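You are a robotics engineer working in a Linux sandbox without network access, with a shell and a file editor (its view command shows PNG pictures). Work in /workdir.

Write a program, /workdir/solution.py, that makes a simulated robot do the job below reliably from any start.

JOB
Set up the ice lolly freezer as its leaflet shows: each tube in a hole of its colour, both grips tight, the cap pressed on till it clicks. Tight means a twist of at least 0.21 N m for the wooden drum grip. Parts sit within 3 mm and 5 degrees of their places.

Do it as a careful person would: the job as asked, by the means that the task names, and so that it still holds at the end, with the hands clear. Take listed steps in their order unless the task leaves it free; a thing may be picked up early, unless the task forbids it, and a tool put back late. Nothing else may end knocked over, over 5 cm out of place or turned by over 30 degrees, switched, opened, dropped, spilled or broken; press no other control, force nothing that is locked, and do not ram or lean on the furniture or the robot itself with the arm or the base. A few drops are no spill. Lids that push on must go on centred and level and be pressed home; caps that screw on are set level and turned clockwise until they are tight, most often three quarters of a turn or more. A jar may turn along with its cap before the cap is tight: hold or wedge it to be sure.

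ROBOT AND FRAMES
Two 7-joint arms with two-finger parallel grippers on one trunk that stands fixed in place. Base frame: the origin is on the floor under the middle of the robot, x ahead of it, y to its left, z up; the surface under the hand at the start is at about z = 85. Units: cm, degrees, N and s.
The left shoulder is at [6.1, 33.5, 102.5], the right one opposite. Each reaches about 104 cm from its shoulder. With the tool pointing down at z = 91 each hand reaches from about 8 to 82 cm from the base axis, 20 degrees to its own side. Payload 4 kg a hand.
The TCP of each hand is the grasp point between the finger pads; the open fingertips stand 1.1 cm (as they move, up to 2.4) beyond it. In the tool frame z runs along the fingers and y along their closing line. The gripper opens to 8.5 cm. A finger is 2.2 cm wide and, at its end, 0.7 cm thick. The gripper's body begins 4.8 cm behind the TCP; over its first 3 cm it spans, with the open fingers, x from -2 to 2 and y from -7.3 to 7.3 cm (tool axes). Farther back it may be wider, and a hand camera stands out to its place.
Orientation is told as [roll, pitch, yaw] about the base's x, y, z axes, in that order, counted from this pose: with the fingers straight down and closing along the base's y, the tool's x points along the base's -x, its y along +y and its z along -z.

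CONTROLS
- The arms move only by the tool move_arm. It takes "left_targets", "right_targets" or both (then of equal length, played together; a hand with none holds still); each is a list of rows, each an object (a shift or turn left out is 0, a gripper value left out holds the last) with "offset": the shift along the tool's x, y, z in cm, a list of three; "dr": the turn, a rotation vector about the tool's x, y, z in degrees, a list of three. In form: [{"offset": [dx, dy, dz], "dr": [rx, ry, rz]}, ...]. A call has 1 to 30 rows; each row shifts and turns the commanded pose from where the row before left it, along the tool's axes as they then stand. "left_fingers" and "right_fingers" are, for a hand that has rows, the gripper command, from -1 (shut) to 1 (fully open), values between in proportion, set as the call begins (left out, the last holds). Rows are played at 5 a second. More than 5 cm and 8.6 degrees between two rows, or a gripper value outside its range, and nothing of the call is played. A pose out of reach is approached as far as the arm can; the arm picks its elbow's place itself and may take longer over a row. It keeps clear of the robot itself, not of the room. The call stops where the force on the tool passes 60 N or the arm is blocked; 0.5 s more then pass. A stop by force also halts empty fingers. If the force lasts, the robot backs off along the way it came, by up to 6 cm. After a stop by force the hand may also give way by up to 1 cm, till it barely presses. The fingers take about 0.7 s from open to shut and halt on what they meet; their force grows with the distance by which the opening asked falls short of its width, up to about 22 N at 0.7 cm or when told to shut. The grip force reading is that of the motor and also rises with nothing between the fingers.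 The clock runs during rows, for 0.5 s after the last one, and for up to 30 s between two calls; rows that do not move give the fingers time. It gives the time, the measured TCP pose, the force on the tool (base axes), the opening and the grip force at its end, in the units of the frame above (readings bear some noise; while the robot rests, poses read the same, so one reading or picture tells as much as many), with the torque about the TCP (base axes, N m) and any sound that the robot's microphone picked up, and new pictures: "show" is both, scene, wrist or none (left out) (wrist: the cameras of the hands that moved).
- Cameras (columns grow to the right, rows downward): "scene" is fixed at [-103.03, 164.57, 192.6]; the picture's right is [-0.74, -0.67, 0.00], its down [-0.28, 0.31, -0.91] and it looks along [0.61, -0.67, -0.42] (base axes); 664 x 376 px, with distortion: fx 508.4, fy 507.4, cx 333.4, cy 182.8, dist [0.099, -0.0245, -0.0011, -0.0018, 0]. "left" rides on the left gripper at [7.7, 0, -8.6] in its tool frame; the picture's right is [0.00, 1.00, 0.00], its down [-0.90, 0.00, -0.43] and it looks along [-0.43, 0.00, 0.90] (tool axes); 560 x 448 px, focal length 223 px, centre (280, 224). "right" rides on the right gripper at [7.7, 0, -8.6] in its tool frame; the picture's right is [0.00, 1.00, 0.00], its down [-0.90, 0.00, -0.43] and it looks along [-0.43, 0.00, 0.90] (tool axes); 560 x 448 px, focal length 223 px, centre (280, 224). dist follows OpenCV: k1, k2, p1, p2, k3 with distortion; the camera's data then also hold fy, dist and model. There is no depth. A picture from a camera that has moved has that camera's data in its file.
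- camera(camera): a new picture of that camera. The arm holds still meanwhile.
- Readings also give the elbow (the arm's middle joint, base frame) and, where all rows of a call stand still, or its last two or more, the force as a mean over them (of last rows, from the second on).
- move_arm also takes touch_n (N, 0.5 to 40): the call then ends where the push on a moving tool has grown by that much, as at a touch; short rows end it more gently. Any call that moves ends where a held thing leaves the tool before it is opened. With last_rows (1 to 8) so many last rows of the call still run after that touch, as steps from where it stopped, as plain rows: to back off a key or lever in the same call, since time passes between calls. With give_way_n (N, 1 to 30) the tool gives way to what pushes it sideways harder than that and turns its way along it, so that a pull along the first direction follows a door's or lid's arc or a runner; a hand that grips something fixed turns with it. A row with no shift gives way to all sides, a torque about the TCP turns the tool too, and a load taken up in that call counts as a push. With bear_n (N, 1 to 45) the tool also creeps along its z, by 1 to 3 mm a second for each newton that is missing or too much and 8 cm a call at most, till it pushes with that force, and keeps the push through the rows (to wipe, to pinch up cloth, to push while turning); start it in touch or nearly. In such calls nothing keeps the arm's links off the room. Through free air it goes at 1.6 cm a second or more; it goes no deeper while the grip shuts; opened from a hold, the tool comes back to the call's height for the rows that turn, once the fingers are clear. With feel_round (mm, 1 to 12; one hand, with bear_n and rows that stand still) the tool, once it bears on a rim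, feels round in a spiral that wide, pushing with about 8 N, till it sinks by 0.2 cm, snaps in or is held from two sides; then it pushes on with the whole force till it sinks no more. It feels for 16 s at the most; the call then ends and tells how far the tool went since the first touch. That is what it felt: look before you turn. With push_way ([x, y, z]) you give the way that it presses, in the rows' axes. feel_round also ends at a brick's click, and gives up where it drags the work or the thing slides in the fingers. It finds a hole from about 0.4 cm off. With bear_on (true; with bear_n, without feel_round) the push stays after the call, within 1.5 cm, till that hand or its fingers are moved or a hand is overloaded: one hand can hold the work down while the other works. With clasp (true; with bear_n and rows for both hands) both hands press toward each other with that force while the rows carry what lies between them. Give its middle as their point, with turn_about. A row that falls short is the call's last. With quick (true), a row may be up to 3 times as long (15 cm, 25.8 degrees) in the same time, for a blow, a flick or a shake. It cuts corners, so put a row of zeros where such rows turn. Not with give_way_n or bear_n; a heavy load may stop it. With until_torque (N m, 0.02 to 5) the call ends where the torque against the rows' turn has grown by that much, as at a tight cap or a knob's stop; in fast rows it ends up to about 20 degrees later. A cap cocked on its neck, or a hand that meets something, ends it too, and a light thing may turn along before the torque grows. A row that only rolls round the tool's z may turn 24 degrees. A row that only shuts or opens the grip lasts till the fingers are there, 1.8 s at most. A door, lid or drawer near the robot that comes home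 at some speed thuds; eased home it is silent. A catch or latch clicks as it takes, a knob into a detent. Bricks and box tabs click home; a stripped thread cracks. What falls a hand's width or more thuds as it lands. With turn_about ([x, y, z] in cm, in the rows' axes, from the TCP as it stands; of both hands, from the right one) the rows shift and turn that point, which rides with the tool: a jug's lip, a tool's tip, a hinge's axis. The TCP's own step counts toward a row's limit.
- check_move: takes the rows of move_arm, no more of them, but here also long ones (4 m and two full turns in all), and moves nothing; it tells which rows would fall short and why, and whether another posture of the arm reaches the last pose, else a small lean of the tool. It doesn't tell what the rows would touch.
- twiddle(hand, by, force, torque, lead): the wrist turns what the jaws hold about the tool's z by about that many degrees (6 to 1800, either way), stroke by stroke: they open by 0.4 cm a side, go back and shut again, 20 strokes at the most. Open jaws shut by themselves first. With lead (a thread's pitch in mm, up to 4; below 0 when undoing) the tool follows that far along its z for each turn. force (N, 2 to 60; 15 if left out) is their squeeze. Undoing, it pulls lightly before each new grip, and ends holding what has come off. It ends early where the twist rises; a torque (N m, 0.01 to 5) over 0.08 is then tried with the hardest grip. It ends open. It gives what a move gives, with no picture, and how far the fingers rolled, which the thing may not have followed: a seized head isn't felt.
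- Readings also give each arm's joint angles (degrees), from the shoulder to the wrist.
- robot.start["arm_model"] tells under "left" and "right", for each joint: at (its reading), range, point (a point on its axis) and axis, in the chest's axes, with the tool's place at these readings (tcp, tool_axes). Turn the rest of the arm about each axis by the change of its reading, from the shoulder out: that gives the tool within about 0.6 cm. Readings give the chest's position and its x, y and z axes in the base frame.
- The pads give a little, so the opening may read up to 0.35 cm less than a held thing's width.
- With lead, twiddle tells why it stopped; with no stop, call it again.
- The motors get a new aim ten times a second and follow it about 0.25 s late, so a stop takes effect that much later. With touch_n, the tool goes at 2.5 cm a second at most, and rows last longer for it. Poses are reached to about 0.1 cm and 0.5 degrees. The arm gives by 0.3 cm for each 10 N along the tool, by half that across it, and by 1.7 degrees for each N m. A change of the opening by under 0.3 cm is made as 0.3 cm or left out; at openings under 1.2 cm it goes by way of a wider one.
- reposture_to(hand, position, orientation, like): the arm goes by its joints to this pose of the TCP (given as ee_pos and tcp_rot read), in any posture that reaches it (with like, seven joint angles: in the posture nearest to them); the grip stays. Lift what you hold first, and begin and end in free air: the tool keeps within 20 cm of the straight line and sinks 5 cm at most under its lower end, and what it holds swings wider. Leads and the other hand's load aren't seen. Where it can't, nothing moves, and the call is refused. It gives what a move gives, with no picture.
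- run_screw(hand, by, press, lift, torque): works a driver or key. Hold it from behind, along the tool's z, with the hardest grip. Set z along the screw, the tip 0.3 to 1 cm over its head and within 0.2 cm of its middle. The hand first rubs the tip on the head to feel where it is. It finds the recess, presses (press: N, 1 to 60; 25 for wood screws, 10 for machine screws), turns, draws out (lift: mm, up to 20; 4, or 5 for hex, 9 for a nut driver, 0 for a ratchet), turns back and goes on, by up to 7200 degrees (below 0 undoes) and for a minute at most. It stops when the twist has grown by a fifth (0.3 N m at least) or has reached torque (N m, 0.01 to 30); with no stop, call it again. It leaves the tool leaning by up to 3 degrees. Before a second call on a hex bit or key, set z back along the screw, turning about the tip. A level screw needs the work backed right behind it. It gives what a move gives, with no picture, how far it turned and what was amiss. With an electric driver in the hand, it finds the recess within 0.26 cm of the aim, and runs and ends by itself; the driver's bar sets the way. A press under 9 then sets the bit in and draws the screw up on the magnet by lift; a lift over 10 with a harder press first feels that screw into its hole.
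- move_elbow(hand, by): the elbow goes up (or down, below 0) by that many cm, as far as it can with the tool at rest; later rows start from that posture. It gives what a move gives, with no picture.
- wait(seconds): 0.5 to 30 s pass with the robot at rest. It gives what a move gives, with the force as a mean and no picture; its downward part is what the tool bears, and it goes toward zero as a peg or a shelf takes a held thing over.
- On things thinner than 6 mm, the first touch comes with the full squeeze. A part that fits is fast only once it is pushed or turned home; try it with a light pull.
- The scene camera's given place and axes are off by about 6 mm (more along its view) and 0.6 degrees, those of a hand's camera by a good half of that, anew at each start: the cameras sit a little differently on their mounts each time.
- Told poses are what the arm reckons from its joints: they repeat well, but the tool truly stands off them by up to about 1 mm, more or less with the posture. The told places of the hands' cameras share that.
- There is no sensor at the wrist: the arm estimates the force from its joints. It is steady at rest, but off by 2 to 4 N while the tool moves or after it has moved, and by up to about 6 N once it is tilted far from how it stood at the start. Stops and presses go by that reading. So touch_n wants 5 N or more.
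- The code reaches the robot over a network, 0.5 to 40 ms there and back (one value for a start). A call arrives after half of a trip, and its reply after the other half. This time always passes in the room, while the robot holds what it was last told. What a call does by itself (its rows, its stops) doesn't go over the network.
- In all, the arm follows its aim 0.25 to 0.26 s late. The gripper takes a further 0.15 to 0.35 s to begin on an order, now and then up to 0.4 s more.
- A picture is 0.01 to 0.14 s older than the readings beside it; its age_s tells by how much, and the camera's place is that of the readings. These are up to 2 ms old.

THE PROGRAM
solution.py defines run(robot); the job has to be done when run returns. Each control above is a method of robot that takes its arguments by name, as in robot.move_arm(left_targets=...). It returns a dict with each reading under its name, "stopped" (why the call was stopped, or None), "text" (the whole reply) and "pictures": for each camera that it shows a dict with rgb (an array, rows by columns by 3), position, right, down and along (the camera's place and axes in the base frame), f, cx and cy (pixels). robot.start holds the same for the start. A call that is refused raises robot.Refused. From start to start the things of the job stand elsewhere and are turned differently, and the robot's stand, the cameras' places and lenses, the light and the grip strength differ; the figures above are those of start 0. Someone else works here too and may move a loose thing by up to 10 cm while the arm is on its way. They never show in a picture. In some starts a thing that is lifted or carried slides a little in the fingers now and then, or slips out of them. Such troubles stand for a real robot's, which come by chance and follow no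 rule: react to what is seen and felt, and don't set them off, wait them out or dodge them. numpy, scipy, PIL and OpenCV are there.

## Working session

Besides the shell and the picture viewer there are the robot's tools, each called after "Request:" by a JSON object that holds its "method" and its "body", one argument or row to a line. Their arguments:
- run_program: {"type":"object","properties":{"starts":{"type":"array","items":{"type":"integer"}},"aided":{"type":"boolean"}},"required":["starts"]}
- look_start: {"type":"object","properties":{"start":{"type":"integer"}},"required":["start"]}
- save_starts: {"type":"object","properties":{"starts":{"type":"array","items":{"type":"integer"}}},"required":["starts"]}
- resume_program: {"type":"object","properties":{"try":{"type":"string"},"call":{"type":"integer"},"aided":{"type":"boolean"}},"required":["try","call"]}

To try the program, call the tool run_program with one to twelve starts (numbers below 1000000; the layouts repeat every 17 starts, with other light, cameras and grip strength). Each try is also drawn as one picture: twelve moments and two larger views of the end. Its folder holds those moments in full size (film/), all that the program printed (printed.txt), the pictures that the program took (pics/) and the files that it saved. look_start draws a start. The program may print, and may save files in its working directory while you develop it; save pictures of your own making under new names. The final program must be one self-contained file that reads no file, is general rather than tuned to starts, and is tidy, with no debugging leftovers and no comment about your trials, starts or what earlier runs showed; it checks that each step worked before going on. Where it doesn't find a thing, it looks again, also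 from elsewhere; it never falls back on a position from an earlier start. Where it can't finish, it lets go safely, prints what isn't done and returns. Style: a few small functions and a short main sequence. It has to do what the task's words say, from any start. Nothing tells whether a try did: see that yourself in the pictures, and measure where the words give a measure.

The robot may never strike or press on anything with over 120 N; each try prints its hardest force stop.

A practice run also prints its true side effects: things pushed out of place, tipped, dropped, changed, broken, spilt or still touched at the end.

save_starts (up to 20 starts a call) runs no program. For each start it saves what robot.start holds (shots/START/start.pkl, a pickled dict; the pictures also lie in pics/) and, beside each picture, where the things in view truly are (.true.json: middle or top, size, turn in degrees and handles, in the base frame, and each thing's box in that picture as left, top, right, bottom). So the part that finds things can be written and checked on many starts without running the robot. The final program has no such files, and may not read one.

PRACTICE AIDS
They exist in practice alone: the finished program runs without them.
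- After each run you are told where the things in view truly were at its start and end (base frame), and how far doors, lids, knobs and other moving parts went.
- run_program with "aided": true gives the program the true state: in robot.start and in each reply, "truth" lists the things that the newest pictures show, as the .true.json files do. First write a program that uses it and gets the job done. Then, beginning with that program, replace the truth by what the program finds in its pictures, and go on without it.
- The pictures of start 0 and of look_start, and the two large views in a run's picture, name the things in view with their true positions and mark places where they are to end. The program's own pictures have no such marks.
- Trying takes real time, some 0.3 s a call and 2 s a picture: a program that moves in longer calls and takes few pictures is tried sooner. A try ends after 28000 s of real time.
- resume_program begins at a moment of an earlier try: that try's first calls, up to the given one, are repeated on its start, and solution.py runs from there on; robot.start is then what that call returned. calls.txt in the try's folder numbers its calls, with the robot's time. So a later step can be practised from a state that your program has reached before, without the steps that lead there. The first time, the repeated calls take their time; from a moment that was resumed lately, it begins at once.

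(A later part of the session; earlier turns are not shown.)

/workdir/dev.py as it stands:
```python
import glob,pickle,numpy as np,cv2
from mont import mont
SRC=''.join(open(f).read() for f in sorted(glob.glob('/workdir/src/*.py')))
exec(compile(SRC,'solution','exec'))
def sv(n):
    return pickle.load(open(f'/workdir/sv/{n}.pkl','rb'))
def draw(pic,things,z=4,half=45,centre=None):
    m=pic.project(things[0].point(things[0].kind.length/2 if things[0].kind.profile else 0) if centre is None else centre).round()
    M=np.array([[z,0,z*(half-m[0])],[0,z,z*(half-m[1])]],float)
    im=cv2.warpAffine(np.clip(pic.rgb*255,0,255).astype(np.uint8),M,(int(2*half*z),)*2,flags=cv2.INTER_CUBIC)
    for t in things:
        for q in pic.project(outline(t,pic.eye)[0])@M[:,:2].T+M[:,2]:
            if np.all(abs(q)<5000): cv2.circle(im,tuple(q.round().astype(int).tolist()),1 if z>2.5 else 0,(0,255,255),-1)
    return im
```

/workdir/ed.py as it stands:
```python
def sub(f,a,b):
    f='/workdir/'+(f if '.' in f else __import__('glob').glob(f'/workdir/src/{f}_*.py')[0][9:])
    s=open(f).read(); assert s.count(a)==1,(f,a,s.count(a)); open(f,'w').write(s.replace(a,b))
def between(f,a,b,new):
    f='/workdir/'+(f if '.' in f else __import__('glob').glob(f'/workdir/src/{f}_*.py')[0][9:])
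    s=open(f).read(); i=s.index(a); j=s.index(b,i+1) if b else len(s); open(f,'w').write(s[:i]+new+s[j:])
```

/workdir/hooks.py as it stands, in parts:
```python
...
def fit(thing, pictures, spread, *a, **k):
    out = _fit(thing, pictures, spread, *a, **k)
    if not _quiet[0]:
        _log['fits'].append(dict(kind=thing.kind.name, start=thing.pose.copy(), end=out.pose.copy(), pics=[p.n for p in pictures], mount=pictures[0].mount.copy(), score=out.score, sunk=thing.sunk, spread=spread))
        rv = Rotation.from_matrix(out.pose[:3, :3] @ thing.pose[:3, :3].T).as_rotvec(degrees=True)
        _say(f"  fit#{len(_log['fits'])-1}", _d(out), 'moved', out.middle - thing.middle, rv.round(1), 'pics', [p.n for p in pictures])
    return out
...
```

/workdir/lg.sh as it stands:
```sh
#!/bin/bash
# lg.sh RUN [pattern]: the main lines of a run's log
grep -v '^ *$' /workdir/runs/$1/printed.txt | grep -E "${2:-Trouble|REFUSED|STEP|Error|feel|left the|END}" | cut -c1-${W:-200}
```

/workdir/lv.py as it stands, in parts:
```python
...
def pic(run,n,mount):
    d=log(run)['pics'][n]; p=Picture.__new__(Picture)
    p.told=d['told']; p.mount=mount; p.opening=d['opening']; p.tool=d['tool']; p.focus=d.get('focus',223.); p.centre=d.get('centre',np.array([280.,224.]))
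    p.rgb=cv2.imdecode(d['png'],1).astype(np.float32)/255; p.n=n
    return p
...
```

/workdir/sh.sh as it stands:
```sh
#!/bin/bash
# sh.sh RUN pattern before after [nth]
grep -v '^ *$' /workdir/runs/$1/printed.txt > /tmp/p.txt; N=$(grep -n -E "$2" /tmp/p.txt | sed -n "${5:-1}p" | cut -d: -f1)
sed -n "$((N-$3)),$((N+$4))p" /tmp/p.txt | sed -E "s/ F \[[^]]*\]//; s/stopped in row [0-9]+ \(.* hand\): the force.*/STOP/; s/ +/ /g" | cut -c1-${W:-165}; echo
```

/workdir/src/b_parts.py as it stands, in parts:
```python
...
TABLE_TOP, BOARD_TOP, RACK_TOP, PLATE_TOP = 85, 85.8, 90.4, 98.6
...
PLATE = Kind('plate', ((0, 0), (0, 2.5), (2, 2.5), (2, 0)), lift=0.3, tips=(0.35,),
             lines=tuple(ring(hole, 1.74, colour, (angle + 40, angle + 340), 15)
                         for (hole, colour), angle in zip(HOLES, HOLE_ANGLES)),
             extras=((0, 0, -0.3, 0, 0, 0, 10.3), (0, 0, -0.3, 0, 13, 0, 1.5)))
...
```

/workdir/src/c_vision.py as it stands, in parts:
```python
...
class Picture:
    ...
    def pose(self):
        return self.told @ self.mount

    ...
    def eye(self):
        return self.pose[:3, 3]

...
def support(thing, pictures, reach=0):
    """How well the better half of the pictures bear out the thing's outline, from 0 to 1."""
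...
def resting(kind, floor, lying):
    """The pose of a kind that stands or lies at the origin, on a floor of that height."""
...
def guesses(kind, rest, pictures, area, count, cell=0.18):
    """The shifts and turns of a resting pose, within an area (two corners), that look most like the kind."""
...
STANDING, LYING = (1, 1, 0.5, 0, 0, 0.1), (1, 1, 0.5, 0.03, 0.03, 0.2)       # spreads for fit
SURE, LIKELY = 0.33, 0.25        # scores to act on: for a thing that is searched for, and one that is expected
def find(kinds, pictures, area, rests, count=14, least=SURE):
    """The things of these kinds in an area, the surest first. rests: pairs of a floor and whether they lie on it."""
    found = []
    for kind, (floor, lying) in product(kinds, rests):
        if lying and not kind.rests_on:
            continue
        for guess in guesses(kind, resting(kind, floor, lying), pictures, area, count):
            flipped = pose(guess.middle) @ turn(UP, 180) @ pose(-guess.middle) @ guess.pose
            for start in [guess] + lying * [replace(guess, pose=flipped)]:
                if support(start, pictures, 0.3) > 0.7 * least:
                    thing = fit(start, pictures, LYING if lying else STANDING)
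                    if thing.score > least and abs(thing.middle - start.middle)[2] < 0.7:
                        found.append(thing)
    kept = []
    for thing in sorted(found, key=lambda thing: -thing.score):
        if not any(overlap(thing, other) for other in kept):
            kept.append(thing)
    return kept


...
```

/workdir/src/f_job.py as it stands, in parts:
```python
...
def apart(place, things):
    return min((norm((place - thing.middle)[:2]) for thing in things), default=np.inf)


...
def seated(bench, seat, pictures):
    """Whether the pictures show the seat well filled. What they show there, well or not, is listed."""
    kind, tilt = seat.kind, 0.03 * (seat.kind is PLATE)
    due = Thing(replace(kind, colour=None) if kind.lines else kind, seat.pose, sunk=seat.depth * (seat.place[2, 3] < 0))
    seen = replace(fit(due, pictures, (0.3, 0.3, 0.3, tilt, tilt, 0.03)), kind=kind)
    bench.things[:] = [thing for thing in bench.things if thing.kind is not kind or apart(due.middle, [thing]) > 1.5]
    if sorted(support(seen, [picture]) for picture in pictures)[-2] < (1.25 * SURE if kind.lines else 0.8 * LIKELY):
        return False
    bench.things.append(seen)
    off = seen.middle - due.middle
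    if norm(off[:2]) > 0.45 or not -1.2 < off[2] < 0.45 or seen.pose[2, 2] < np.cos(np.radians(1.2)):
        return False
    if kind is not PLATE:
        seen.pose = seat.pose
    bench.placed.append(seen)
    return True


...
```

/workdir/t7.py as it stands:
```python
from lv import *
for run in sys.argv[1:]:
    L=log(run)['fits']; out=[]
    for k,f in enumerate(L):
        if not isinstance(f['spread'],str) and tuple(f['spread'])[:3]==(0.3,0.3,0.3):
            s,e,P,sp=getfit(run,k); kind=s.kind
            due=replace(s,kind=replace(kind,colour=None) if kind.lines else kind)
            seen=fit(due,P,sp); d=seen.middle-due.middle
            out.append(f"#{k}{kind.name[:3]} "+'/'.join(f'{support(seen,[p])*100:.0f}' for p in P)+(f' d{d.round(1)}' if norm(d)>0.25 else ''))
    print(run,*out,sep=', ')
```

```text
                                                                                                                                                                                                                                                                                                                                                                                                                                                                                                                                                                                                                                                                                                                                                                                                                                                                                                                                                                                                                                                                                                                                                                                                                                                                                                                                                                                                                                                                                                                                                                                                                            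                                                                                                                                                                                                                                                                                                                                                                                                                                                                                                                                                                                                                                                                                                                                                                                                                                                                                                                                                             
END 646.8

start 50: the program ran to its end; ended at 1458 s after 621 calls; force stops 0; side effects: none; picture: runs/019_start50/film.png
truly, at the start (base frame, cm): ice lolly drum middle [34.9, 28.0, 92.9], turned -90.0 degrees; tube plate middle [40.3, 59.5, 86.9], turned -86.0 degrees; red lolly tube middle [21.7, -13.2, 90.5], turned 140.0 degrees; green lolly tube middle [28.0, 7.5, 91.3], turned -90.0 degrees; orange lolly tube middle [33.0, 7.5, 91.3], turned -90.0 degrees; orange lolly tube middle [33.0, 2.5, 91.3], turned -90.0 degrees; green lolly tube middle [28.0, 2.5, 91.3], turned -90.0 degrees; red lolly tube middle [47.2, -9.1, 91.3], turned 139.0 degrees; red lolly tube middle [38.4, 6.4, 91.3], turned 35.0 degrees; green lolly tube middle [28.0, -2.5, 91.3], turned -90.0 degrees; orange lolly tube middle [50.0, -2.1, 91.3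], turned 38.0 degrees; orange lolly tube middle [33.0, -7.5, 91.3], turned -90.0 degrees; green lolly tube middle [38.9, -0.9, 91.3], turned 152.0 degrees; red lolly tube middle [23.0, -7.5, 91.3], turned -90.0 degrees; salt basket middle [24.8, 64.2, 89.6], turned -78.0 degrees; yellow stick cup middle [40.8, -11.6, 91.3], turned -51.0 degrees
truly, at the end (base frame, cm): ice lolly drum middle [34.9, 28.0, 92.9], turned -90.0 degrees; tube plate middle [35.6, 27.9, 99.4], turned 90.0 degrees; red lolly tube middle [21.7, -13.2, 90.5], turned 140.0 degrees; green lolly tube middle [28.0, 7.5, 91.3], turned -90.0 degrees; orange lolly tube middle [33.0, 7.5, 91.3], turned -90.0 degrees; orange lolly tube middle [33.0, 2.5, 91.3], turned -90.0 degrees; green lolly tube middle [28.0, 2.5, 91.3], turned -90.0 degrees; red lolly tube middle [47.2, -9.1, 91.3], turned 139.0 degrees; red lolly tube middle [38.4, 6.4, 91.3], turned 35.0 degrees; green lolly tube middle [28.0, -2.5, 91.3], turned -90.0 degrees; orange lolly tube middle [50.1, -2.0, 91.3], turned 39.0 degrees; orange lolly tube middle [33.0, -7.5, 91.3], turned -90.0 degrees; green lolly tube middle [38.9, -0.9, 91.3], turned 152.0 degrees; red lolly tube middle [23.0, -7.5, 91.3], turned -90.0 degrees; salt basket middle [35.5, 27.9, 98.4], turned 24.0 degrees; yellow stick cup middle [40.8, -11.6, 91.3], turned -51.0 degrees
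                                                                                                                                                                                                                                                                                                                                                                                                                                                                                                                                                                                                                                                                                                                                                                                                                                                                                                                                                                                                                                                                                                                                                                                                                                                                                                                                                                                                                                                                                                                                                                                                                                                                                                                                                                                                                                                                                                                                                                                                                                                                                                                                                                                                                                                                                                                                                                                                                                                                                                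                                                                                        
END 1458.4

start 53: the program ran to its end; ended at 1400 s after 745 calls; force stops 0; side effects: none; picture: runs/019_start53/film.png
truly, at the start (base frame, cm): ice lolly drum middle [34.9, 13.0, 92.9], turned -90.0 degrees; tube plate middle [41.8, 47.0, 86.9], turned 96.0 degrees; red lolly tube middle [23.0, -7.5, 91.3], turned -90.0 degrees; green lolly tube middle [28.0, -7.5, 91.3], turned -90.0 degrees; orange lolly tube middle [38.7, -7.7, 91.3], turned 58.0 degrees; orange lolly tube middle [37.0, -16.6, 91.3], turned 127.0 degrees; green lolly tube middle [16.8, -30.6, 86.1], turned -57.0 degrees; red lolly tube middle [23.0, -12.5, 91.3], turned -90.0 degrees; red lolly tube middle [23.0, -17.5, 91.3], turned -90.0 degrees; green lolly tube middle [28.0, -17.5, 91.3], turned -90.0 degrees; orange lolly tube middle [50.9, -18.7, 91.3], turned -90.0 degrees; orange lolly tube middle [37.2, -23.4, 91.3], turned -110.0 degrees; green lolly tube middle [28.9, -32.3, 86.3], turned 157.0 degrees; red lolly tube middle [23.0, -22.5, 91.3], turned -90.0 degrees; salt basket middle [23.7, 45.0, 89.6], turned -90.0 degrees; yellow stick cup middle [43.9, -24.2, 91.3], turned -9.0 degrees
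truly, at the end (base frame, cm): ice lolly drum middle [34.9, 13.0, 92.9], turned -90.0 degrees; tube plate middle [35.5, 12.9, 99.4], turned -90.0 degrees; red lolly tube middle [37.4, 19.9, 95.6], turned -6.0 degrees; green lolly tube middle [40.6, 7.7, 95.6], turned -88.0 degrees; orange lolly tube middle [42.4, 11.0, 95.6], turned 22.0 degrees; orange lolly tube middle [42.5, 14.7, 95.6], turned -178.0 degrees; green lolly tube middle [30.5, 7.7, 95.6], turned 75.0 degrees; red lolly tube middle [37.5, 5.9, 95.6], turned 79.0 degrees; red lolly tube middle [33.7, 5.9, 95.6], turned -74.0 degrees; green lolly tube middle [40.6, 18.0, 95.6], turned -104.0 degrees; orange lolly tube middle [28.5, 11.1, 95.6], turned -137.0 degrees; orange lolly tube middle [28.5, 14.9, 95.6], turned 143.0 degrees; green lolly tube middle [30.5, 18.1, 95.6], turned 136.0 degrees; red lolly tube middle [33.7, 20.0, 95.6], turned 14.0 degrees; salt basket middle [35.6, 12.8, 98.4], turned 30.0 degrees; yellow stick cup middle [26.7, 4.2, 95.7], turned -116.0 degrees
                                                                                                                                                                                                                                                                                                                                                                                                                                                                                                                                                                                                                                                                                                                                                                                                                                                                                                                                                                                                                                                                                                                                                                                                                                                                                                                                                                                     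                                                                                                                                                                                                                                                                                                                                                                                                                                                                                                                                                                                                                                                                                                                                                                                                                                                                                                                                                                                                                                                                                                                                                                                                   
END 1399.9

start 57: the program ran to its end; ended at 662 s after 256 calls; force stops 0; side effects: none; picture: runs/019_start57/film.png
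truly, at the start (base frame, cm): ice lolly drum middle [39.9, 8.0, 92.9], turned -90.0 degrees; tube plate middle [45.5, 36.0, 86.9], turned -90.0 degrees; red lolly tube middle [42.7, -33.2, 90.5], turned 0.0 degrees; green lolly tube middle [33.0, -12.5, 91.3], turned -90.0 degrees; orange lolly tube middle [38.0, -12.5, 91.3], turned -90.0 degrees; orange lolly tube middle [38.0, -17.5, 91.3], turned -90.0 degrees; green lolly tube middle [33.0, -17.5, 91.3], turned -90.0 degrees; red lolly tube middle [28.0, -17.5, 91.3], turned -90.0 degrees; red lolly tube middle [28.0, -22.5, 91.3], turned -90.0 degrees; green lolly tube middle [33.0, -22.5, 91.3], turned -90.0 degrees; orange lolly tube middle [38.0, -22.5, 91.3], turned -90.0 degrees; orange lolly tube middle [37.9, -31.1, 91.3], turned -22.0 degrees; green lolly tube middle [33.0, -27.5, 91.3], turned -90.0 degrees; red lolly tube middle [28.2, -33.2, 90.5], turned -105.0 degrees; salt basket middle [28.7, 40.0, 89.6], turned -90.0 degrees; yellow stick cup middle [49.2, -28.7, 91.3], turned -13.0 degrees
truly, at the end (base frame, cm): ice lolly drum middle [39.9, 8.0, 92.9], turned -90.0 degrees; tube plate middle [45.5, 36.0, 86.9], turned -90.0 degrees; red lolly tube middle [42.7, -33.2, 90.5], turned 0.0 degrees; green lolly tube middle [33.0, -12.5, 91.3], turned -90.0 degrees; orange lolly tube middle [38.0, -12.5, 91.3], turned -90.0 degrees; orange lolly tube middle [38.0, -17.5, 91.3], turned -90.0 degrees; green lolly tube middle [33.0, -17.5, 91.3], turned -90.0 degrees; red lolly tube middle [28.0, -17.5, 91.3], turned -90.0 degrees; red lolly tube middle [28.0, -22.5, 91.3], turned -90.0 degrees; green lolly tube middle [33.0, -22.5, 91.3], turned -90.0 degrees; orange lolly tube middle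 [38.0, -22.5, 91.3], turned -90.0 degrees; orange lolly tube middle [37.9, -31.1, 91.3], turned -22.0 degrees; green lolly tube middle [33.0, -27.5, 91.3], turned -90.0 degrees; red lolly tube middle [28.2, -33.2, 90.5], turned -105.0 degrees; salt basket middle [28.7, 40.0, 89.6], turned -90.0 degrees; yellow stick cup middle [49.2, -28.7, 91.3], turned -13.0 degrees
                                                                                                                                                                                                                                                                                                                                                                                                                                                                                                                                                                                                                                                                                                                                                                                                                                                                                                                                                                                                                                                                                                                                                                                                                                                                                                                                                                                                                                                                                                                                                                                                                                                                                                                                                                                                                                                                                                                                                                                                                                                                                                            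                                                                                                                                                                                                                                                                                                                                                                                                                                                                             
END 662.4

start 59: the program ran to its end; ended at 1427 s after 618 calls; force stops 0; side effects: none; picture: runs/019_start59/film.png
truly, at the start (base frame, cm): ice lolly drum middle [39.9, 8.0, 92.9], turned -90.0 degrees; tube plate middle [45.5, 36.0, 86.9], turned -90.0 degrees; red lolly tube middle [28.0, -12.5, 91.3], turned -90.0 degrees; green lolly tube middle [51.3, -26.2, 91.3], turned 59.0 degrees; orange lolly tube middle [38.0, -12.5, 91.3], turned -90.0 degrees; orange lolly tube middle [38.0, -17.5, 91.3], turned -90.0 degrees; green lolly tube middle [33.0, -17.5, 91.3], turned -90.0 degrees; red lolly tube middle [28.0, -17.5, 91.3], turned -90.0 degrees; red lolly tube middle [28.0, -22.5, 91.3], turned -90.0 degrees; green lolly tube middle [43.5, -18.4, 91.3], turned -124.0 degrees; orange lolly tube middle [33.3, -37.2, 86.3], turned 18.0 degrees; orange lolly tube middle [39.5, -33.2, 90.5], turned 178.0 degrees; green lolly tube middle [33.0, -27.5, 91.3], turned -90.0 degrees; red lolly tube middle [28.0, -27.5, 91.3], turned -90.0 degrees; salt basket middle [27.0, 47.6, 89.6], turned -178.0 degrees; yellow stick cup middle [44.8, -24.0, 91.3], turned 0.0 degrees
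truly, at the end (base frame, cm): ice lolly drum middle [39.9, 8.0, 92.9], turned -90.0 degrees; tube plate middle [40.5, 8.0, 99.4], turned 90.0 degrees; red lolly tube middle [28.0, -12.5, 91.3], turned -90.0 degrees; green lolly tube middle [51.3, -26.2, 91.3], turned 59.0 degrees; orange lolly tube middle [38.0, -12.5, 91.3], turned -90.0 degrees; orange lolly tube middle [38.0, -17.5, 91.3], turned -90.0 degrees; green lolly tube middle [33.0, -17.5, 91.3], turned -90.0 degrees; red lolly tube middle [28.0, -17.5, 91.3], turned -90.0 degrees; red lolly tube middle [28.0, -22.5, 91.3], turned -90.0 degrees; green lolly tube middle [43.5, -18.4, 91.3], turned -124.0 degrees; orange lolly tube middle [33.3, -37.2, 86.3], turned 18.0 degrees; orange lolly tube middle [39.5, -33.2, 90.5], turned 178.0 degrees; green lolly tube middle [33.0, -27.5, 91.3], turned -90.0 degrees; red lolly tube middle [28.0, -27.5, 91.3], turned -90.0 degrees; salt basket middle [40.5, 8.0, 98.4], turned -64.0 degrees; yellow stick cup middle [44.8, -24.0, 91.3], turned 0.0 degrees
                                                                                                                                                                                                                                                                                                                                                                                                                                                                                                                                                                                                                                                                                                                                                                                                                                                                                                                                                                                                                                                                                                                                                                                                                                                                                                                                                                        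                                                                                                                                                                                                                                                                                                                                                                                                                                                                                                                                                                                                                                                                                                                                                                                                                                                                                                                                                                                                                                                                                                                                                                                                                
END 1427.5

start 60: the program ran to its end; ended at 1405 s after 605 calls; force stops 0; side effects: none; picture: runs/019_start60/film.png
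truly, at the start (base frame, cm): ice lolly drum middle [34.9, 28.0, 92.9], turned -90.0 degrees; tube plate middle [40.5, 56.0, 86.9], turned -90.0 degrees; red lolly tube middle [23.0, 7.5, 91.3], turned -90.0 degrees; green lolly tube middle [37.6, -1.9, 91.3], turned -90.0 degrees; orange lolly tube middle [33.0, 7.5, 91.3], turned -90.0 degrees; orange lolly tube middle [33.0, 2.5, 91.3], turned -90.0 degrees; green lolly tube middle [28.0, 2.5, 91.3], turned -90.0 degrees; red lolly tube middle [46.0, -11.0, 91.3], turned -167.0 degrees; red lolly tube middle [47.4, -4.2, 91.3], turned -20.0 degrees; green lolly tube middle [28.0, -2.5, 91.3], turned -90.0 degrees; orange lolly tube middle [38.9, 2.8, 91.3], turned 159.0 degrees; orange lolly tube middle [38.7, -17.5, 86.3], turned -16.0 degrees; green lolly tube middle [28.0, -7.5, 91.3], turned -90.0 degrees; red lolly tube middle [27.5, -13.2, 90.5], turned -61.0 degrees; salt basket middle [20.7, 66.8, 89.6], turned -95.0 degrees; yellow stick cup middle [41.0, -7.0, 91.3], turned -90.0 degrees
truly, at the end (base frame, cm): ice lolly drum middle [34.9, 28.0, 92.9], turned -90.0 degrees; tube plate middle [35.5, 28.1, 99.4], turned 90.0 degrees; red lolly tube middle [23.0, 7.5, 91.3], turned -90.0 degrees; green lolly tube middle [37.6, -1.9, 91.3], turned -90.0 degrees; orange lolly tube middle [33.0, 7.5, 91.3], turned -90.0 degrees; orange lolly tube middle [33.0, 2.5, 91.3], turned -90.0 degrees; green lolly tube middle [28.0, 2.5, 91.3], turned -90.0 degrees; red lolly tube middle [46.0, -11.0, 91.3], turned -167.0 degrees; red lolly tube middle [47.4, -4.2, 91.3], turned -20.0 degrees; green lolly tube middle [28.0, -2.5, 91.3], turned -90.0 degrees; orange lolly tube middle [38.9, 2.8, 91.3], turned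 158.0 degrees; orange lolly tube middle [38.7, -17.5, 86.3], turned -16.0 degrees; green lolly tube middle [28.0, -7.5, 91.3], turned -90.0 degrees; red lolly tube middle [27.5, -13.2, 90.5], turned -61.0 degrees; salt basket middle [35.5, 28.2, 98.4], turned 164.0 degrees; yellow stick cup middle [41.0, -7.0, 91.3], turned -90.0 degrees
                                                                                                                                                                                                                                                                                                                                                                                                                                                                                                                                                                                                                                                                                                                                                                                                                                                                                                                                                                                                                                                                                                                                                                                                                                                                                                                                                                                                                                                                                                                                                                                                                                                                                                                                                                                                                                                                                                                                                                                                                                                                                                                                           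                                                                                                                                                                                                                                                                                                                                                                                                                                             
END 1404.7
```

```bash
cd /workdir; for s in 45 46 47 48 49 50 53 57 59 60; do echo "== $s"; grep -E "Trouble|REFUSED|Error|Not done" runs/019_start$s/printed.txt | cut -c1-90 | uniq -c | head -8; done
```

```text
== 45
      1 Trouble: the basket is not in its place
      1 Trouble: the next part is not in sight and in reach
      1 Trouble: the basket is not in its place
      1 Trouble: the fingers did not shut on the basket
      1 Trouble: the basket is not in its place
      1 Trouble: the fingers did not shut on the basket
== 46
      6 Trouble: the plate was not found
      1 Not done: finding the plate, the plate, finding the small parts, the far grip, tightening 
== 47
      1 Trouble: the grip has left the fingers
      1 Trouble: the grip is not in its place
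      1 Trouble: the red tube has left the fingers
      1 Trouble: the red tube is not in its place
      1 Trouble: the orange tube has left the fingers
      1 Trouble: the orange tube is not in its place
      1 Trouble: the cup has left the fingers
      1 Trouble: the cup is not in its place
== 48
      1 Trouble: the basket has left the fingers
      2 Trouble: the basket is not in its place
      1 Trouble: the next part is not in sight and in reach
      1 Trouble: the basket is not in its place
      1 Trouble: the basket is not where it was
      1 Trouble: the basket is not in its place
      1 Trouble: the basket is not where it was
      1 Trouble: the basket is not in its place
== 49
      6 Trouble: the plate was not found
      1 Not done: finding the plate, the plate, finding the small parts, the far grip, tightening 
== 50
      1 Trouble: the basket is not in its place
      1 Trouble: the next part is not in sight and in reach
      1 Trouble: the basket is not in its place
      1 Trouble: the basket is not where it was
      1 Trouble: the basket is not in its place
      1 Trouble: the basket is not where it was
      1 Trouble: the basket is not in its place
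      1 Trouble: the basket is not where it was
== 53
== 57
      6 Trouble: the plate was not found
      1 Not done: finding the plate, the plate, finding the small parts, the far grip, tightening 
== 59
      1 Trouble: the basket is not in its place
      1 Trouble: the next part is not in sight and in reach
      1 Trouble: the basket is not in its place
      1 Trouble: the basket is not where it was
      1 Trouble: the basket is not in its place
      1 Trouble: the basket is not where it was
      1 Trouble: the basket is not in its place
      1 Trouble: the basket is not where it was
== 60
      1 Trouble: the basket is not in its place
      1 Trouble: the next part is not in sight and in reach
      1 Trouble: the basket is not in its place
      1 Trouble: the next part is not in sight and in reach
      1 Trouble: the basket is not in its place
      1 Trouble: the basket is not where it was
      1 Trouble: the basket is not in its place
      1 Trouble: the basket is not where it was
```

```bash
cd /workdir; export OMP_NUM_THREADS=1; ./sh.sh 019_start46 "plate was not found" 12 0; python t7.py 019_start45 019_start50 019_start59 019_start53 019_start47| cut -c1-700; ./sh.sh 019_start59 "basket is not in its" 14 0
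```

```text
[7] r move_a 25 [ 35. -55.96 120.1 ] w 8.51 q [ -4 10 45 70 -7 103 47]
[12] l repost 0 [ 39.23 24. 118.42] w 8.51 q [ 19 4 5 77 0 99 165]
[18] l move_a 24 [ 22.02 12.05 115.55] w 8.51 q [ 32 -7 -17 92 -2 94 -49]
[21] l move_a 8 [ 22.12 36.11 115.35] w 8.51 q [ 16 -22 15 103 5 99 -2]
[24] l move_a 8 [ 22.11 60.02 115.43] w 8.51 q [10 -4 66 88 3 93 56]
[28] l repost 0 [ 22.08 60. 115.46] w 8.51 q [-36 -1 24 87 0 93 59]
[30] l move_a 6 [ 42.19 60.01 115.38] w 8.51 q [-26 20 18 63 -6 98 42]
[33] l move_a 7 [ 42.07 36.03 115.38] w 8.51 q [ 1 6 7 80 -1 93 6]
[35] l move_a 7 [ 42.06 11.98 115.32] w 8.51 q [ 26 15 -5 70 1 96 -32]
[36] survey -> left
 table [0. 0. 0.] ax[0. 0. 1.] s1.00
 drum [35.81 23.5 98.77] ax[0. 0. 1.] s0.69 (24.0s)
Trouble: the plate was not found

019_start45, #11pla 73/72, #28gri 43/46, #38gri 48/55, #43bas 51/53, #44bas 53/53/52, #45bas 50/54/52, #48bas 51/52/51, #51bas 52/54/53, #58cap 67/71 d[-0.  -0.1 -0.3], #63red 62/86, #68red 56/88 d[ 0.1 -0.2  0.3], #73red 88/87, #78red 89/86, #83gre 84/89, #88gre 63/82, #93gre 87/90, #101gre 50/87 d[0.2 0.  0.3], #102gre 91/84/85, #107ora 87/86, #112ora 91/88, #117ora 70/87, #122ora 88/91, #131cup 39/59
019_start50, #11pla 76/77, #28gri 59/63, #38gri 57/64, #43bas 52/56 d[-0.  -0.1  0.3], #44bas 47/50/47, #45bas 45/45/52, #47bas 38/48/49, #50bas 46/46/48, #52bas 43/45/47, #54bas 42/47/49
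019_start59, #11pla 68/64, #28gri 38/43, #38gri 33/43, #43bas 51/57, #44bas 55/55/54, #45bas 53/54/53, #47bas 54/53/55, #49bas 54/54/55, #51bas 54/53/53, #53bas 53/53/54
019_start53, #11pla 76/75, #28gri 51/52, #38gri 50/52, #43bas 55/60 d[-0.  -0.2  0.2], #50cap 85/82 d[ 0.   0.1 -0.2], #55red 50/83 d[0.  0.3 0.4], #56red 90/90/85, #61red 60/84, #66red 86/87, #71red 88/91, #76gre 82/90, #81gre 78/90 d[-0.2 -0.   0.1], #89gre 60/79, #97gre 69/85, #102ora 88/89, #107ora 77/91, #112ora 81/90, #117ora 92/87, #126cup 36/46
019_start47, #11pla 71/71, #23gri 8/5/8 d[-0.4  0.2  0.1], #33gri 40/46, #43gri 41/51, #48bas 54/57 d[-0.   0.   0.3], #55cap 80/79 d[-0.   0.  -0.2], #58red 3/5/5 d[ 0.1  0.4 -0. ], #63red 57/89 d[0.1 0.2 0.3], #68red 80/83, #76red 91/90, #84red 90/85, #89gre 77/88, #94gre 77/89, #99gre 77/87, #104gre 74/85, #109ora 84/87, #114ora 88/89, #119ora 89/92, #122ora 4/5/4 d[-0.  -0.2  0.3], #127ora 87/90, #134cup 5/6/6
[718] l move_a 10 {'touch_n': 6} [ 40.45 7.91 108.63] w 3.88 q [30 16 -9 80 3 84 52]
[721] l move_a 9 {'touch_n': 6} [ 40.45 7.97 104.07] w 3.88 q [ 29 18 -10 87 4 77 51]
[723] l move_a 8 {'touch_n': 6} [ 40.48 7.96 103.51] w 3.88 q [ 29 18 -10 88 4 75 51]
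[723] lower -> short 0.02 aside [0.02 0.02] (0.0s)
[724] l move_a 1 {'left_fingers': 0.17176470588235304} [ 40.48 7.96 103.38] w 4.96 q [ 29 18 -10 88 4 75 51]
[725] l move_a 2 [ 40.44 8.02 107.47] w 4.96 q [ 29 16 -10 82 3 82 52]
[727] l move_a 3 [ 40.42 7.86 112.63] w 4.96 q [ 30 16 -10 72 4 92 51]
[727] fit#43 basket [40.45 8.08 98.46] ax[ 0. -0. 1.] s0.54 moved [0.01 0.07 0.03] [-0. -0. -0.] pics [62, 63]
[727] seated -> False (0.0s)
[730] l move_a 10 [ 30.8 5.72 116.33] w 4.96 q [ 62 18 -5 70 24 110 -28]
[733] l move_a 7 [ 29.01 16.44 112.05] w 4.96 q [ 48 -26 7 118 6 59 -7]
[736] l move_a 7 [ 39.9 17.93 116.25] w 4.96 q [ 28 20 35 70 -31 115 37]
[736] fit#44 basket [40.46 8.05 98.46] ax[ 0. -0. 1.] s0.55 moved [0.03 0.05 0.03] [-0. 0. 0.] pics [64, 65, 66]
[736] seated -> False (0.0s)
Trouble: the basket is not in its place
```

```bash
cd /workdir; export OMP_NUM_THREADS=1; cat > t11.py <<'E'
from lv import *
np.set_printoptions(precision=2,suppress=True)
ims=[]
for run in sys.argv[1:]:
    P=[pic(run,n,np.eye(4)) for n in range(6)]
    G=guesses(PLATE,resting(PLATE,BOARD_TOP,False),P,((15,-5),(65,73)),4)
    for g in G:
        f=fit(g,P,STANDING)
        print(run,g.middle,round(np.degrees(np.arctan2(g.pose[1,0],g.pose[0,0]))),'%.3f %.2f'%(g.score,support(g,P,0.3)),f.middle,'%.2f'%f.score,[round(support(f,[p]),2) for p in P])
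E
python t11.py 019_start46 019_start49 019_start57 019_start59 018_start40
```

```text
019_start46 [40.74 51.88 87.1 ] -91 0.420 0.57 [40.82 51.67 87.88] 0.82 [0.0, np.float64(0.87), np.float64(0.66), np.float64(0.81), np.float64(0.79), np.float64(0.7)]
019_start46 [38.76 51.88 87.1 ] -76 0.045 0.17 [38.92 51.74 87.56] 0.17 [0.0, np.float64(0.19), np.float64(0.14), np.float64(0.15), np.float64(0.16), np.float64(0.11)]
019_start46 [19.5   1.12 87.1 ] -60 0.044 0.09 [19.54  1.18 87.49] 0.08 [np.float64(0.08), np.float64(0.06), 0.0, 0.0, 0.0, np.float64(0.08)]
019_start46 [38.76 58.72 87.1 ] 119 0.042 0.12 [38.82 58.68 87.21] 0.10 [0.0, np.float64(0.06), np.float64(0.06), np.float64(0.16), np.float64(0.08), np.float64(0.08)]
019_start49 [50.82 50.44 87.1 ] -91 0.401 0.54 [50.78 50.69 86.3 ] 0.75 [0.0, 0.0, 0.0, np.float64(0.68), np.float64(0.83), np.float64(0.63)]
019_start49 [57.84 52.24 87.1 ] 119 0.046 0.18 [57.81 52.53 86.37] 0.20 [0.0, 0.0, 0.0, np.float64(0.2), np.float64(0.21), 0.0]
019_start49 [50.28 52.42 87.1 ] 103 0.041 0.19 [50.33 52.46 87.01] 0.14 [0.0, 0.0, 0.0, np.float64(0.15), np.float64(0.14), np.float64(0.07)]
019_start49 [48.66 43.6  87.1 ] -122 0.041 0.15 [48.83 43.65 86.37] 0.17 [0.0, 0.0, 0.0, np.float64(0.16), np.float64(0.18), np.float64(0.12)]
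019_start57 [46.14 36.22 87.1 ] -91 0.315 0.50 [46.12 36.2  86.29] 0.65 [0.0, 0.0, 0.0, np.float64(0.52), np.float64(0.77), np.float64(0.48)]
019_start57 [53.16 38.02 87.1 ] 119 0.040 0.15 [53.17 38.06 86.72] 0.13 [0.0, 0.0, 0.0, np.float64(0.11), np.float64(0.15), np.float64(0.1)]
019_start57 [53.34 34.24 87.1 ] 62 0.037 0.14 [53.28 34.18 86.75] 0.13 [0.0, 0.0, 0.0, np.float64(0.09), np.float64(0.12), np.float64(0.14)]
019_start57 [47.94 29.38 87.1 ] -60 0.037 0.14 [48.03 29.22 86.52] 0.14 [0.0, 0.0, 0.0, np.float64(0.11), np.float64(0.16), np.float64(0.11)]
019_start59 [45.78 36.58 87.1 ] -91 0.511 0.60 [45.82 36.55 87.34] 0.66 [0.0, 0.0, 0.0, np.float64(0.57), np.float64(0.7), np.float64(0.63)]
019_start59 [45.6  38.56 87.1 ] -76 0.054 0.16 [45.51 38.51 87.43] 0.13 [0.0, 0.0, 0.0, np.float64(0.12), np.float64(0.1), np.float64(0.15)]
019_start59 [38.76 34.78 87.1 ] 119 0.049 0.17 [38.76 34.67 87.3 ] 0.15 [np.float64(0.13), np.float64(0.14), np.float64(0.13), np.float64(0.14), np.float64(0.17), np.float64(0.14)]
019_start59 [50.82 31.54 87.1 ] 0 0.048 0.15 [50.91 31.51 87.3 ] 0.13 [0.0, 0.0, 0.0, np.float64(0.1), np.float64(0.11), np.float64(0.15)]
018_start40 [45.24 36.04 87.1 ] -91 0.524 0.71 [45.25 36.05 86.95] 0.81 [0.0, 0.0, 0.0, np.float64(0.8), np.float64(0.81), np.float64(0.66)]
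018_start40 [45.06 38.02 87.1 ] -76 0.067 0.19 [44.97 38.01 87.07] 0.16 [0.0, 0.0, 0.0, np.float64(0.15), np.float64(0.14), np.float64(0.17)]
018_start40 [45.6  34.24 87.1 ] -76 0.065 0.19 [45.66 34.23 87.11] 0.16 [0.0, 0.0, 0.0, np.float64(0.17), np.float64(0.16), np.float64(0.14)]
018_start40 [47.04 29.02 87.1 ] -60 0.051 0.17 [47.16 29.01 86.94] 0.16 [0.0, 0.0, 0.0, np.float64(0.16), np.float64(0.16), np.float64(0.16)]
```

```bash
cd /workdir; export OMP_NUM_THREADS=1; python - <<'E'
from ed import *
sub('c',"if thing.score > least and abs(thing.middle - start.middle)[2] < 0.7:","if thing.score > least and abs(thing.middle - start.middle)[2] < (0.7 if kind.colour else 2):")
between('f',"    seen = replace(fit(due, pictures,","    bench.things.append(seen)","""    seen = fit(due, pictures, (0.3, 0.3, 0.3, tilt, tilt, 0.03))
    bench.things[:] = [thing for thing in bench.things if thing.kind is not kind or apart(due.middle, [thing]) > 1.5]
    if sorted(support(seen, [picture]) for picture in pictures)[-2] < (1.25 * SURE if kind.lines else 0.8 * LIKELY):
        return False
    seen.kind = kind
""")
E
grep -h "^\[[0-9]*\] calibrate" runs/019*/printed.txt | cut -c1-130 | head -14; grep -h repost runs/019*/printed.txt | wc -l; grep -h "repost" runs/019*/printed.txt | sed -E "s/ F \[[^]]*\]//; s/ +/ /g" | awk '{k=$2" "$6" "$7; if(!(k in s)){s[k]=1; print}}' | cut -c1-110 | head -14; grep -c "fell short" runs/019*/printed.txt | tr '\n' ' '; W=120 ./lg.sh 019_start47 "Trouble|left the t|STEP.* in [0-9]{3}|set up|Not done" | sed -E "s/ F \[[^]]*\]//; s/ +/ /g"
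```

```text
[89] calibrate -> [-0.12  0.18  0.55] [-0.06 -0.23  0.33] plate [40.46 51.02 87.15] ax[0. 0. 1.] s0.79 (1.1s)
[186] calibrate -> [-0.08 -0.11 -0.2 ] [-0.03 -0.55  0.47] plate [35.37 23.02 99.62] ax[ 0. -0.  1.] s0.76 (0.9s)
[90] calibrate -> [ 0.15  0.21 -0.05] [-0.02  0.49 -0.07] plate [45.52 41.01 87.13] ax[0. 0. 1.] s0.79 (1.1s)
[186] calibrate -> [ 0.26 -0.1  -0.43] [-0.24  0.08 -0.42] plate [40.72 12.96 99.62] ax[ 0. -0.  1.] s0.76 (0.9s)
[94] calibrate -> [-0.15  0.01  0.23] [-0.25  0.17  0.42] plate [50.47 45.98 87.1 ] ax[0. 0. 1.] s0.83 (1.0s)
[178] calibrate -> [-0.03 -0.2  -0.16] [ 0.14 -0.03  0.1 ] plate [46.71 14.04 99.66] ax[ 0. -0.  1.] s0.78 (0.9s)
[94] calibrate -> [-0.11 -0.06  0.05] [ 0.1  -0.16  0.36] plate [40.2  59.46 87.17] ax[0. 0. 1.] s0.80 (1.1s)
[191] calibrate -> [ 0.23 -0.32 -0.43] [ 0.02 -0.04  0.  ] plate [35.61 28.   99.58] ax[0. 0. 1.] s0.76 (1.0s)
[92] calibrate -> [-0.17  0.23  0.51] [ 0.03  0.21 -0.36] plate [41.8  46.99 87.1 ] ax[0. 0. 1.] s0.82 (1.0s)
[197] calibrate -> [0.29 0.18 0.62] [-0.29 -0.12  0.21] plate [35.49 13.07 99.61] ax[0. 0. 1.] s0.79 (1.1s)
[90] calibrate -> [0.27 0.18 0.31] [-0.05  0.23  0.32] plate [45.48 36.01 87.14] ax[0. 0. 1.] s0.75 (1.1s)
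[186] calibrate -> [-0.09  0.07 -0.02] [-0.08 -0.26  0.49] plate [40.38  7.95 99.62] ax[ 0. -0.  1.] s0.76 (0.9s)
[90] calibrate -> [0.03 0.28 0.15] [-0.23  0.08 -0.47] plate [40.45 56.03 87.17] ax[0. 0. 1.] s0.83 (1.1s)
[184] calibrate -> [-0.01  0.06  0.51] [-0.41 -0.1   0.03] plate [35.31 28.06 99.63] ax[-0. -0.  1.] s0.76 (1.0s)
46
[763] l repost 0 [ 21.25 57.59 115.44] w 8.52 q [-53 -4 5 90 0 93 58]
[802] r repost 0 [ 34.96 -56. 119.97] w 8.52 q [-37 8 2 69 0 102 39]
[882] l repost 0 [ 23.56 60.94 115.46] w 8.52 q [-56 2 2 84 0 94 58]
[1518] l repost 0 [ 35.13 56.06 119.99] w 3.36 q [-37 9 2 68 -1 103 40]
[1565] l repost 0 [ 20.88 14.98 115.32] w 3.51 q [ 62 3 -12 91 19 108 -40]
[1577] l repost 0 [ 28.98 27.96 115.39] w 3.51 q [ -1 3 9 91 -18 109 42]
[12] l repost 0 [ 39.23 24. 118.42] w 8.51 q [ 19 4 5 77 0 99 165]
[28] l repost 0 [ 22.08 60. 115.46] w 8.51 q [-36 -1 24 87 0 93 59]
[548] l repost 0 [ 25.27 55.16 115.49] w 8.51 q [-44 -3 5 89 1 93 49]
[26] l repost 0 [ 22.1 60.01 115.41] w 8.52 q [-48 0 11 87 0 93 59]
[343] l repost 0 [ 21.36 57.61 115.38] w 8.52 q [-54 -4 4 90 0 93 58]
[979] l repost 0 [ 23.62 60.95 115.35] w 8.52 q [-53 2 5 85 0 93 58]
[1608] l repost 0 [ 27.3 58.9 115.31] w 8.52 q [-41 2 10 84 0 93 51]
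[1799] l repost 0 [ 25.25 55.22 115.37] w 8.52 q [-40 -3 9 90 0 93 49]
runs/019_start45/printed.txt:0 runs/019_start46/printed.txt:0 runs/019_start47/printed.txt:0 runs/019_start48/printed.txt:0 runs/019_start49/printed.txt:0 runs/019_start50/printed.txt:0 runs/019_start53/printed.txt:0 runs/019_start57/printed.txt:0 runs/019_start59/printed.txt:0 runs/019_start60/printed.txt:0 [269] STEP 2 second_look True in 120
[311] r move_a 7 [ 55.7 -12.62 101.02] w 0.0 q [ 36 34 26 69 -14 80 -3] stopped in row 7 (
Trouble: the grip has left the fingers
Trouble: the grip is not in its place
[493] STEP 3 set_grip True in 224
[625] STEP 4 tighten True in 132
[818] STEP 6 tighten True in 128
[943] r move_a 8 [ 47.85 -0.55 115.1 ] w 0.0 q [ 37 33 -3 42 2 105 66] heard: thud stoppe
Trouble: the red tube has left the fingers
Trouble: the red tube is not in its place
[1102] STEP 10 set_tube True in 182
[1570] r move_a 7 [ 38.17 -22.49 104.01] w 0.0 q [ 8 6 -11 102 1 72 129] stopped in row 4 
Trouble: the orange tube has left the fingers
Trouble: the orange tube is not in its place
[1725] STEP 21 set_tube True in 174
[1763] r move_a 7 [ 48.08 -20.49 105.74] w 2.64 q [ -2 20 -26 82 9 80 134] heard: thud stop
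Trouble: the cup has left the fingers
Trouble: the cup is not in its place
Trouble: the cup does not go in
Trouble: the cup does not go in
Trouble: the cup does not go in
Trouble: the cup is not in its place
Trouble: the hand cannot bring the cup to its place
Trouble: the hand cannot bring the cup to its place
Trouble: the hand cannot bring the cup to its place
Trouble: the hand cannot bring the cup to its place
[2023] STEP 22 set_cup False in 299
Not done: the cup
```

View /workdir/runs/019_start47/film.png

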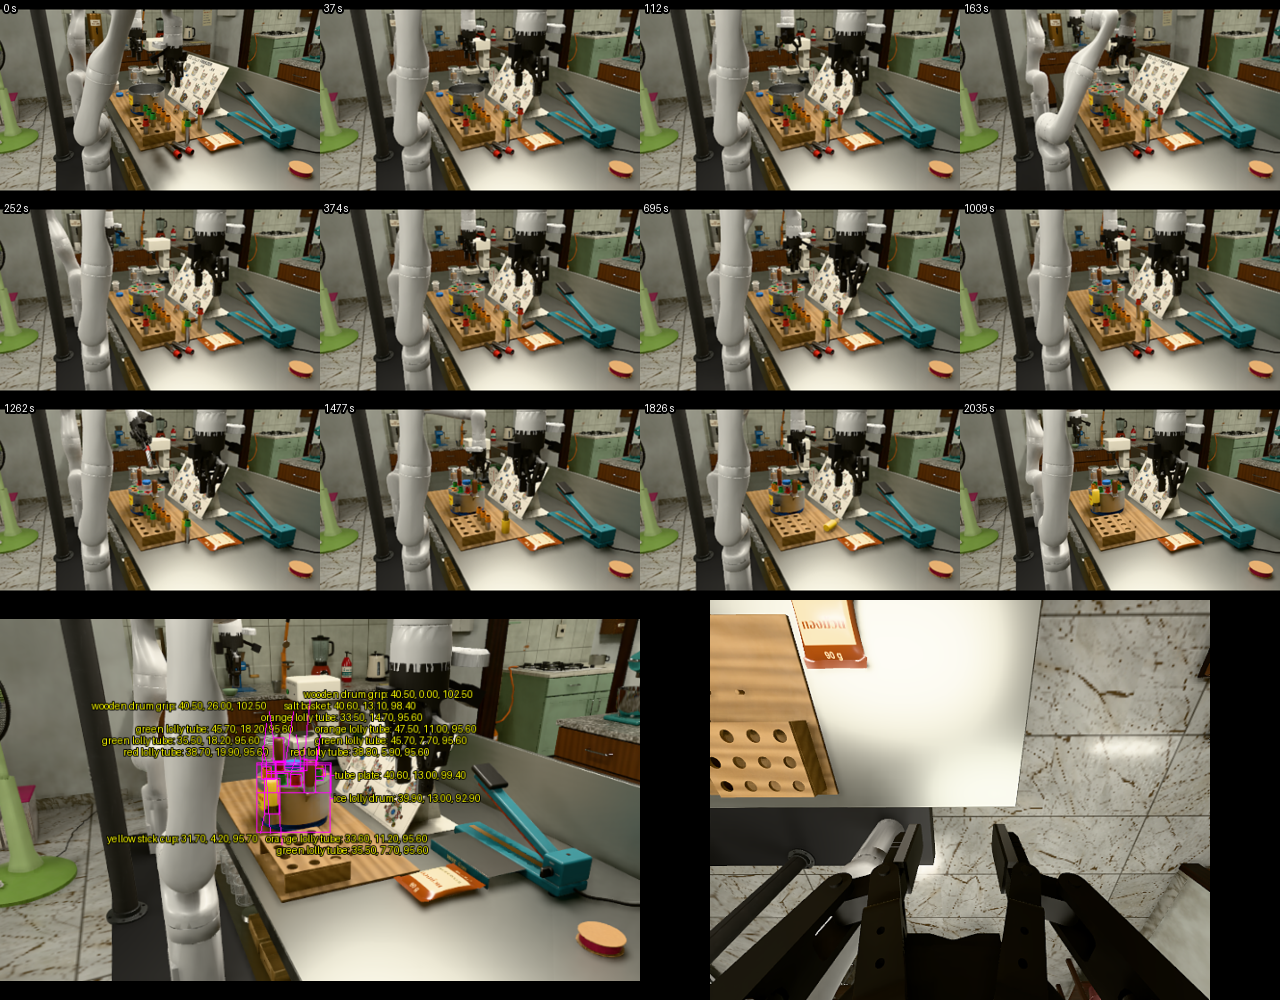

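```bash
cd /workdir; ./sh.sh 019_start47 "cup does not go in" 26 14 | cut -c1-200; ./sh.sh 019_start47 "Not done" 14 0
```

```text
[1919] r move_a 7 [ 52.28 -18.01 101. ] w 3.64 q [28 26 17 80 -8 76 21]
[1923] r move_a 18 [ 37.87 -1.38 121.71] w 3.64 q [ 38 2 23 90 -45 78 -100]
[1924] r move_a 2 [ 37.91 -1.48 117.68] w 3.64 q [ 38 3 22 97 -47 73 -94]
[1925] check_hold #141 cup lean -90.1 foot [2.08 0. 0.75] -> lean -90.0 foot [ 2.05 -0.01 0.8 ] s0.28 (0.3s)
[1925] plan -> left cup [ 37.87 -0.06 118.02] ax[-0.01 0.71 0.71] s0.00 lean 0.0 foot [-0. 0. 7.4] spin 90 (0.2s)
[1929] l move_a 13 [ 37.57 11.67 129.83] w 8.52 q [ -8 1 -7 76 -46 100 -9]
[1930] l move_a 1 {'left_fingers': 0.15294117647058836} [ 37.58 11.7 129.82] w 4.91 q [ -8 1 -7 76 -46 100 -8]
[1931] fit#142 cup [ 37.92 -0.11 117.97] ax[0.01 0.71 0.7 ] s0.57 moved [ 0.04 -0.05 -0.05] [-0.5 0.8 -0.8] pics [212]
[1932] l move_a 5 [ 38.07 5.68 123.66] w 4.91 q [ -2 2 -12 86 -44 85 -8]
[1933] fit#143 cup [ 37.91 -0.17 117.92] ax[0.02 0.71 0.7 ] s0.56 moved [-0. -0.06 -0.05] [-0. 0.5 -0.5] pics [212, 213]
[1936] l move_a 9 {'touch_n': 8} [ 37.94 2.77 120.84] w 4.91 q [ 1 3 -14 90 -44 78 -8]
[1937] l move_a 1 {'left_fingers': -1.0} [ 37.92 2.81 120.83] w 3.67 q [ 1 3 -14 90 -44 78 -8]
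[1939] r move_a 1 {'right_fingers': 0.11529411764705877} [ 37.89 -1.47 117.72] w 4.73 q [ 38 3 22 96 -47 73 -94]
[1940] r move_a 5 [ 37.9 -7.83 124.1 ] w 4.73 q [ 32 0 27 87 -45 88 -95]
[1941] r move_e 0 [ 37.86 -7.79 124.04] w 4.73 q [ 32 0 27 87 -45 88 -95]
[1945] r move_a 17 [ 34.88 -56.03 119.97] w 4.73 q [ -2 10 47 70 -7 103 47]
[1948] l move_a 11 [ 31.62 3.94 109.06] w 3.67 q [ 32 11 -20 86 4 83 -97]
[1948] check_hold #144 cup lean 0.0 foot [0.07 0. 7.42] -> lean 0.4 foot [-0.03 0.02 7.49] s0.49 (0.3s)
[1948] fit#145 plate [40.57 13.01 99.66] ax[ 0. -0. 1.] s0.69 moved [ 0.02 0.05 -0.01] [-0. 0. 0.1] pics [214]
[1950] l move_a 3 [ 31.67 4.1 106.68] w 3.67 q [ 33 12 -20 90 5 79 -98]
[1953] l move_a 13 {'touch_n': 6} [ 31.67 4.18 101.93] w 3.67 q [ 33 14 -20 96 5 71 -99] STOP
[1953] lower -> short 4.22 aside [0.01 0.09] (0.0s)
[1970] l move_a 2 {'bear_n': 7, 'feel_round': 4} [ 31.69 4.17 101.88] w 3.67 q [ 34 14 -19 97 5 70 -100] the left tool went since the first touch: [0.01, 0.0, -0.04]
[1971] l move_a 3 {'touch_n': 6} [ 31.73 4.29 101.89] w 3.67 q [ 33 14 -19 97 5 70 -98] STOP
[1971] lower -> short 4.18 aside [0.07 0.2 ] (0.0s)
[1972] l move_a 4 [ 31.6 4.35 109.19] w 3.67 q [ 33 11 -19 86 4 83 -97]
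Trouble: the cup does not go in
[1973] l move_a 1 [ 31.51 4.14 109.13] w 3.67 q [ 34 11 -19 86 4 84 -98]
[1974] check_hold #146 cup lean 0.4 foot [-0.03 0.02 7.49] -> lean 1.8 foot [-0.21 0.03 7.49] s0.51 (0.3s)
[1974] fit#147 plate [40.57 12.99 99.66] ax[ 0. -0. 1.] s0.68 moved [ 0.02 0.03 -0.01] [-0. -0. 0.1] pics [215]
[1975] l move_a 3 [ 31.63 4.01 106.73] w 3.67 q [ 34 12 -19 90 6 79 -99]
[1978] l move_a 13 {'touch_n': 6} [ 31.69 4.08 101.89] w 3.67 q [ 35 14 -19 97 6 70 -100] STOP
[1978] lower -> short 4.17 aside [0.04 0. ] (0.0s)
[1996] l move_a 2 {'bear_n': 7, 'feel_round': 4} [ 31.73 4.1 101.86] w 3.67 q [ 35 14 -18 97 6 70 -100] the left tool went since the first touch: [0.03, 0.04, -0.03]
[1996] l move_a 3 {'touch_n': 6} [ 31.69 4.18 101.86] w 3.67 q [ 35 13 -18 97 6 70 -100] STOP
[1996] lower -> short 4.14 aside [0.04 0.1 ] (0.0s)
[1998] l move_a 4 [ 31.63 4.26 109.17] w 3.67 q [ 35 11 -18 87 5 83 -98]
Trouble: the cup does not go in
[1999] l move_a 1 [ 31.52 4.05 109.22] w 3.67 q [ 35 12 -18 86 5 84 -98]
[2000] check_hold #148 cup lean 1.8 foot [-0.21 0.03 7.49] -> lean 2.8 foot [-0.29 0.02 7.49] s0.55 (0.3s)
[2000] fit#149 plate [40.57 12.99 99.66] ax[ 0. -0. 1.] s0.67 moved [ 0.02 0.03 -0.01] [-0. -0. 0.1] pics [216]

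[2023] set_aside cup
Trouble: the hand cannot bring the cup to its place
[2023] set_aside cup
Trouble: the hand cannot bring the cup to its place
[2023] set_aside cup
Trouble: the hand cannot bring the cup to its place
[2023] set_aside cup
Trouble: the hand cannot bring the cup to its place
[2023] STEP 22 set_cup False in 299
[2023] set_aside cup
[2028] l move_a 30 {'touch_n': 6} [ 31.7 4.15 101.84] w 3.67 q [ 37 14 -17 97 7 71 -101] STOP
[2029] l move_a 1 {'left_fingers': 0.12235294117647055} [ 31.7 4.15 101.84] w 4.76 q [ 37 14 -17 97 7 71 -101]
[2031] l move_a 6 [ 31.72 4.13 113.84] w 4.76 q [ 38 11 -16 78 6 92 -98]
[2035] l move_a 15 [ 35.21 55.92 120.07] w 4.76 q [-30 9 11 69 -2 103 40]
Not done: the cup
```

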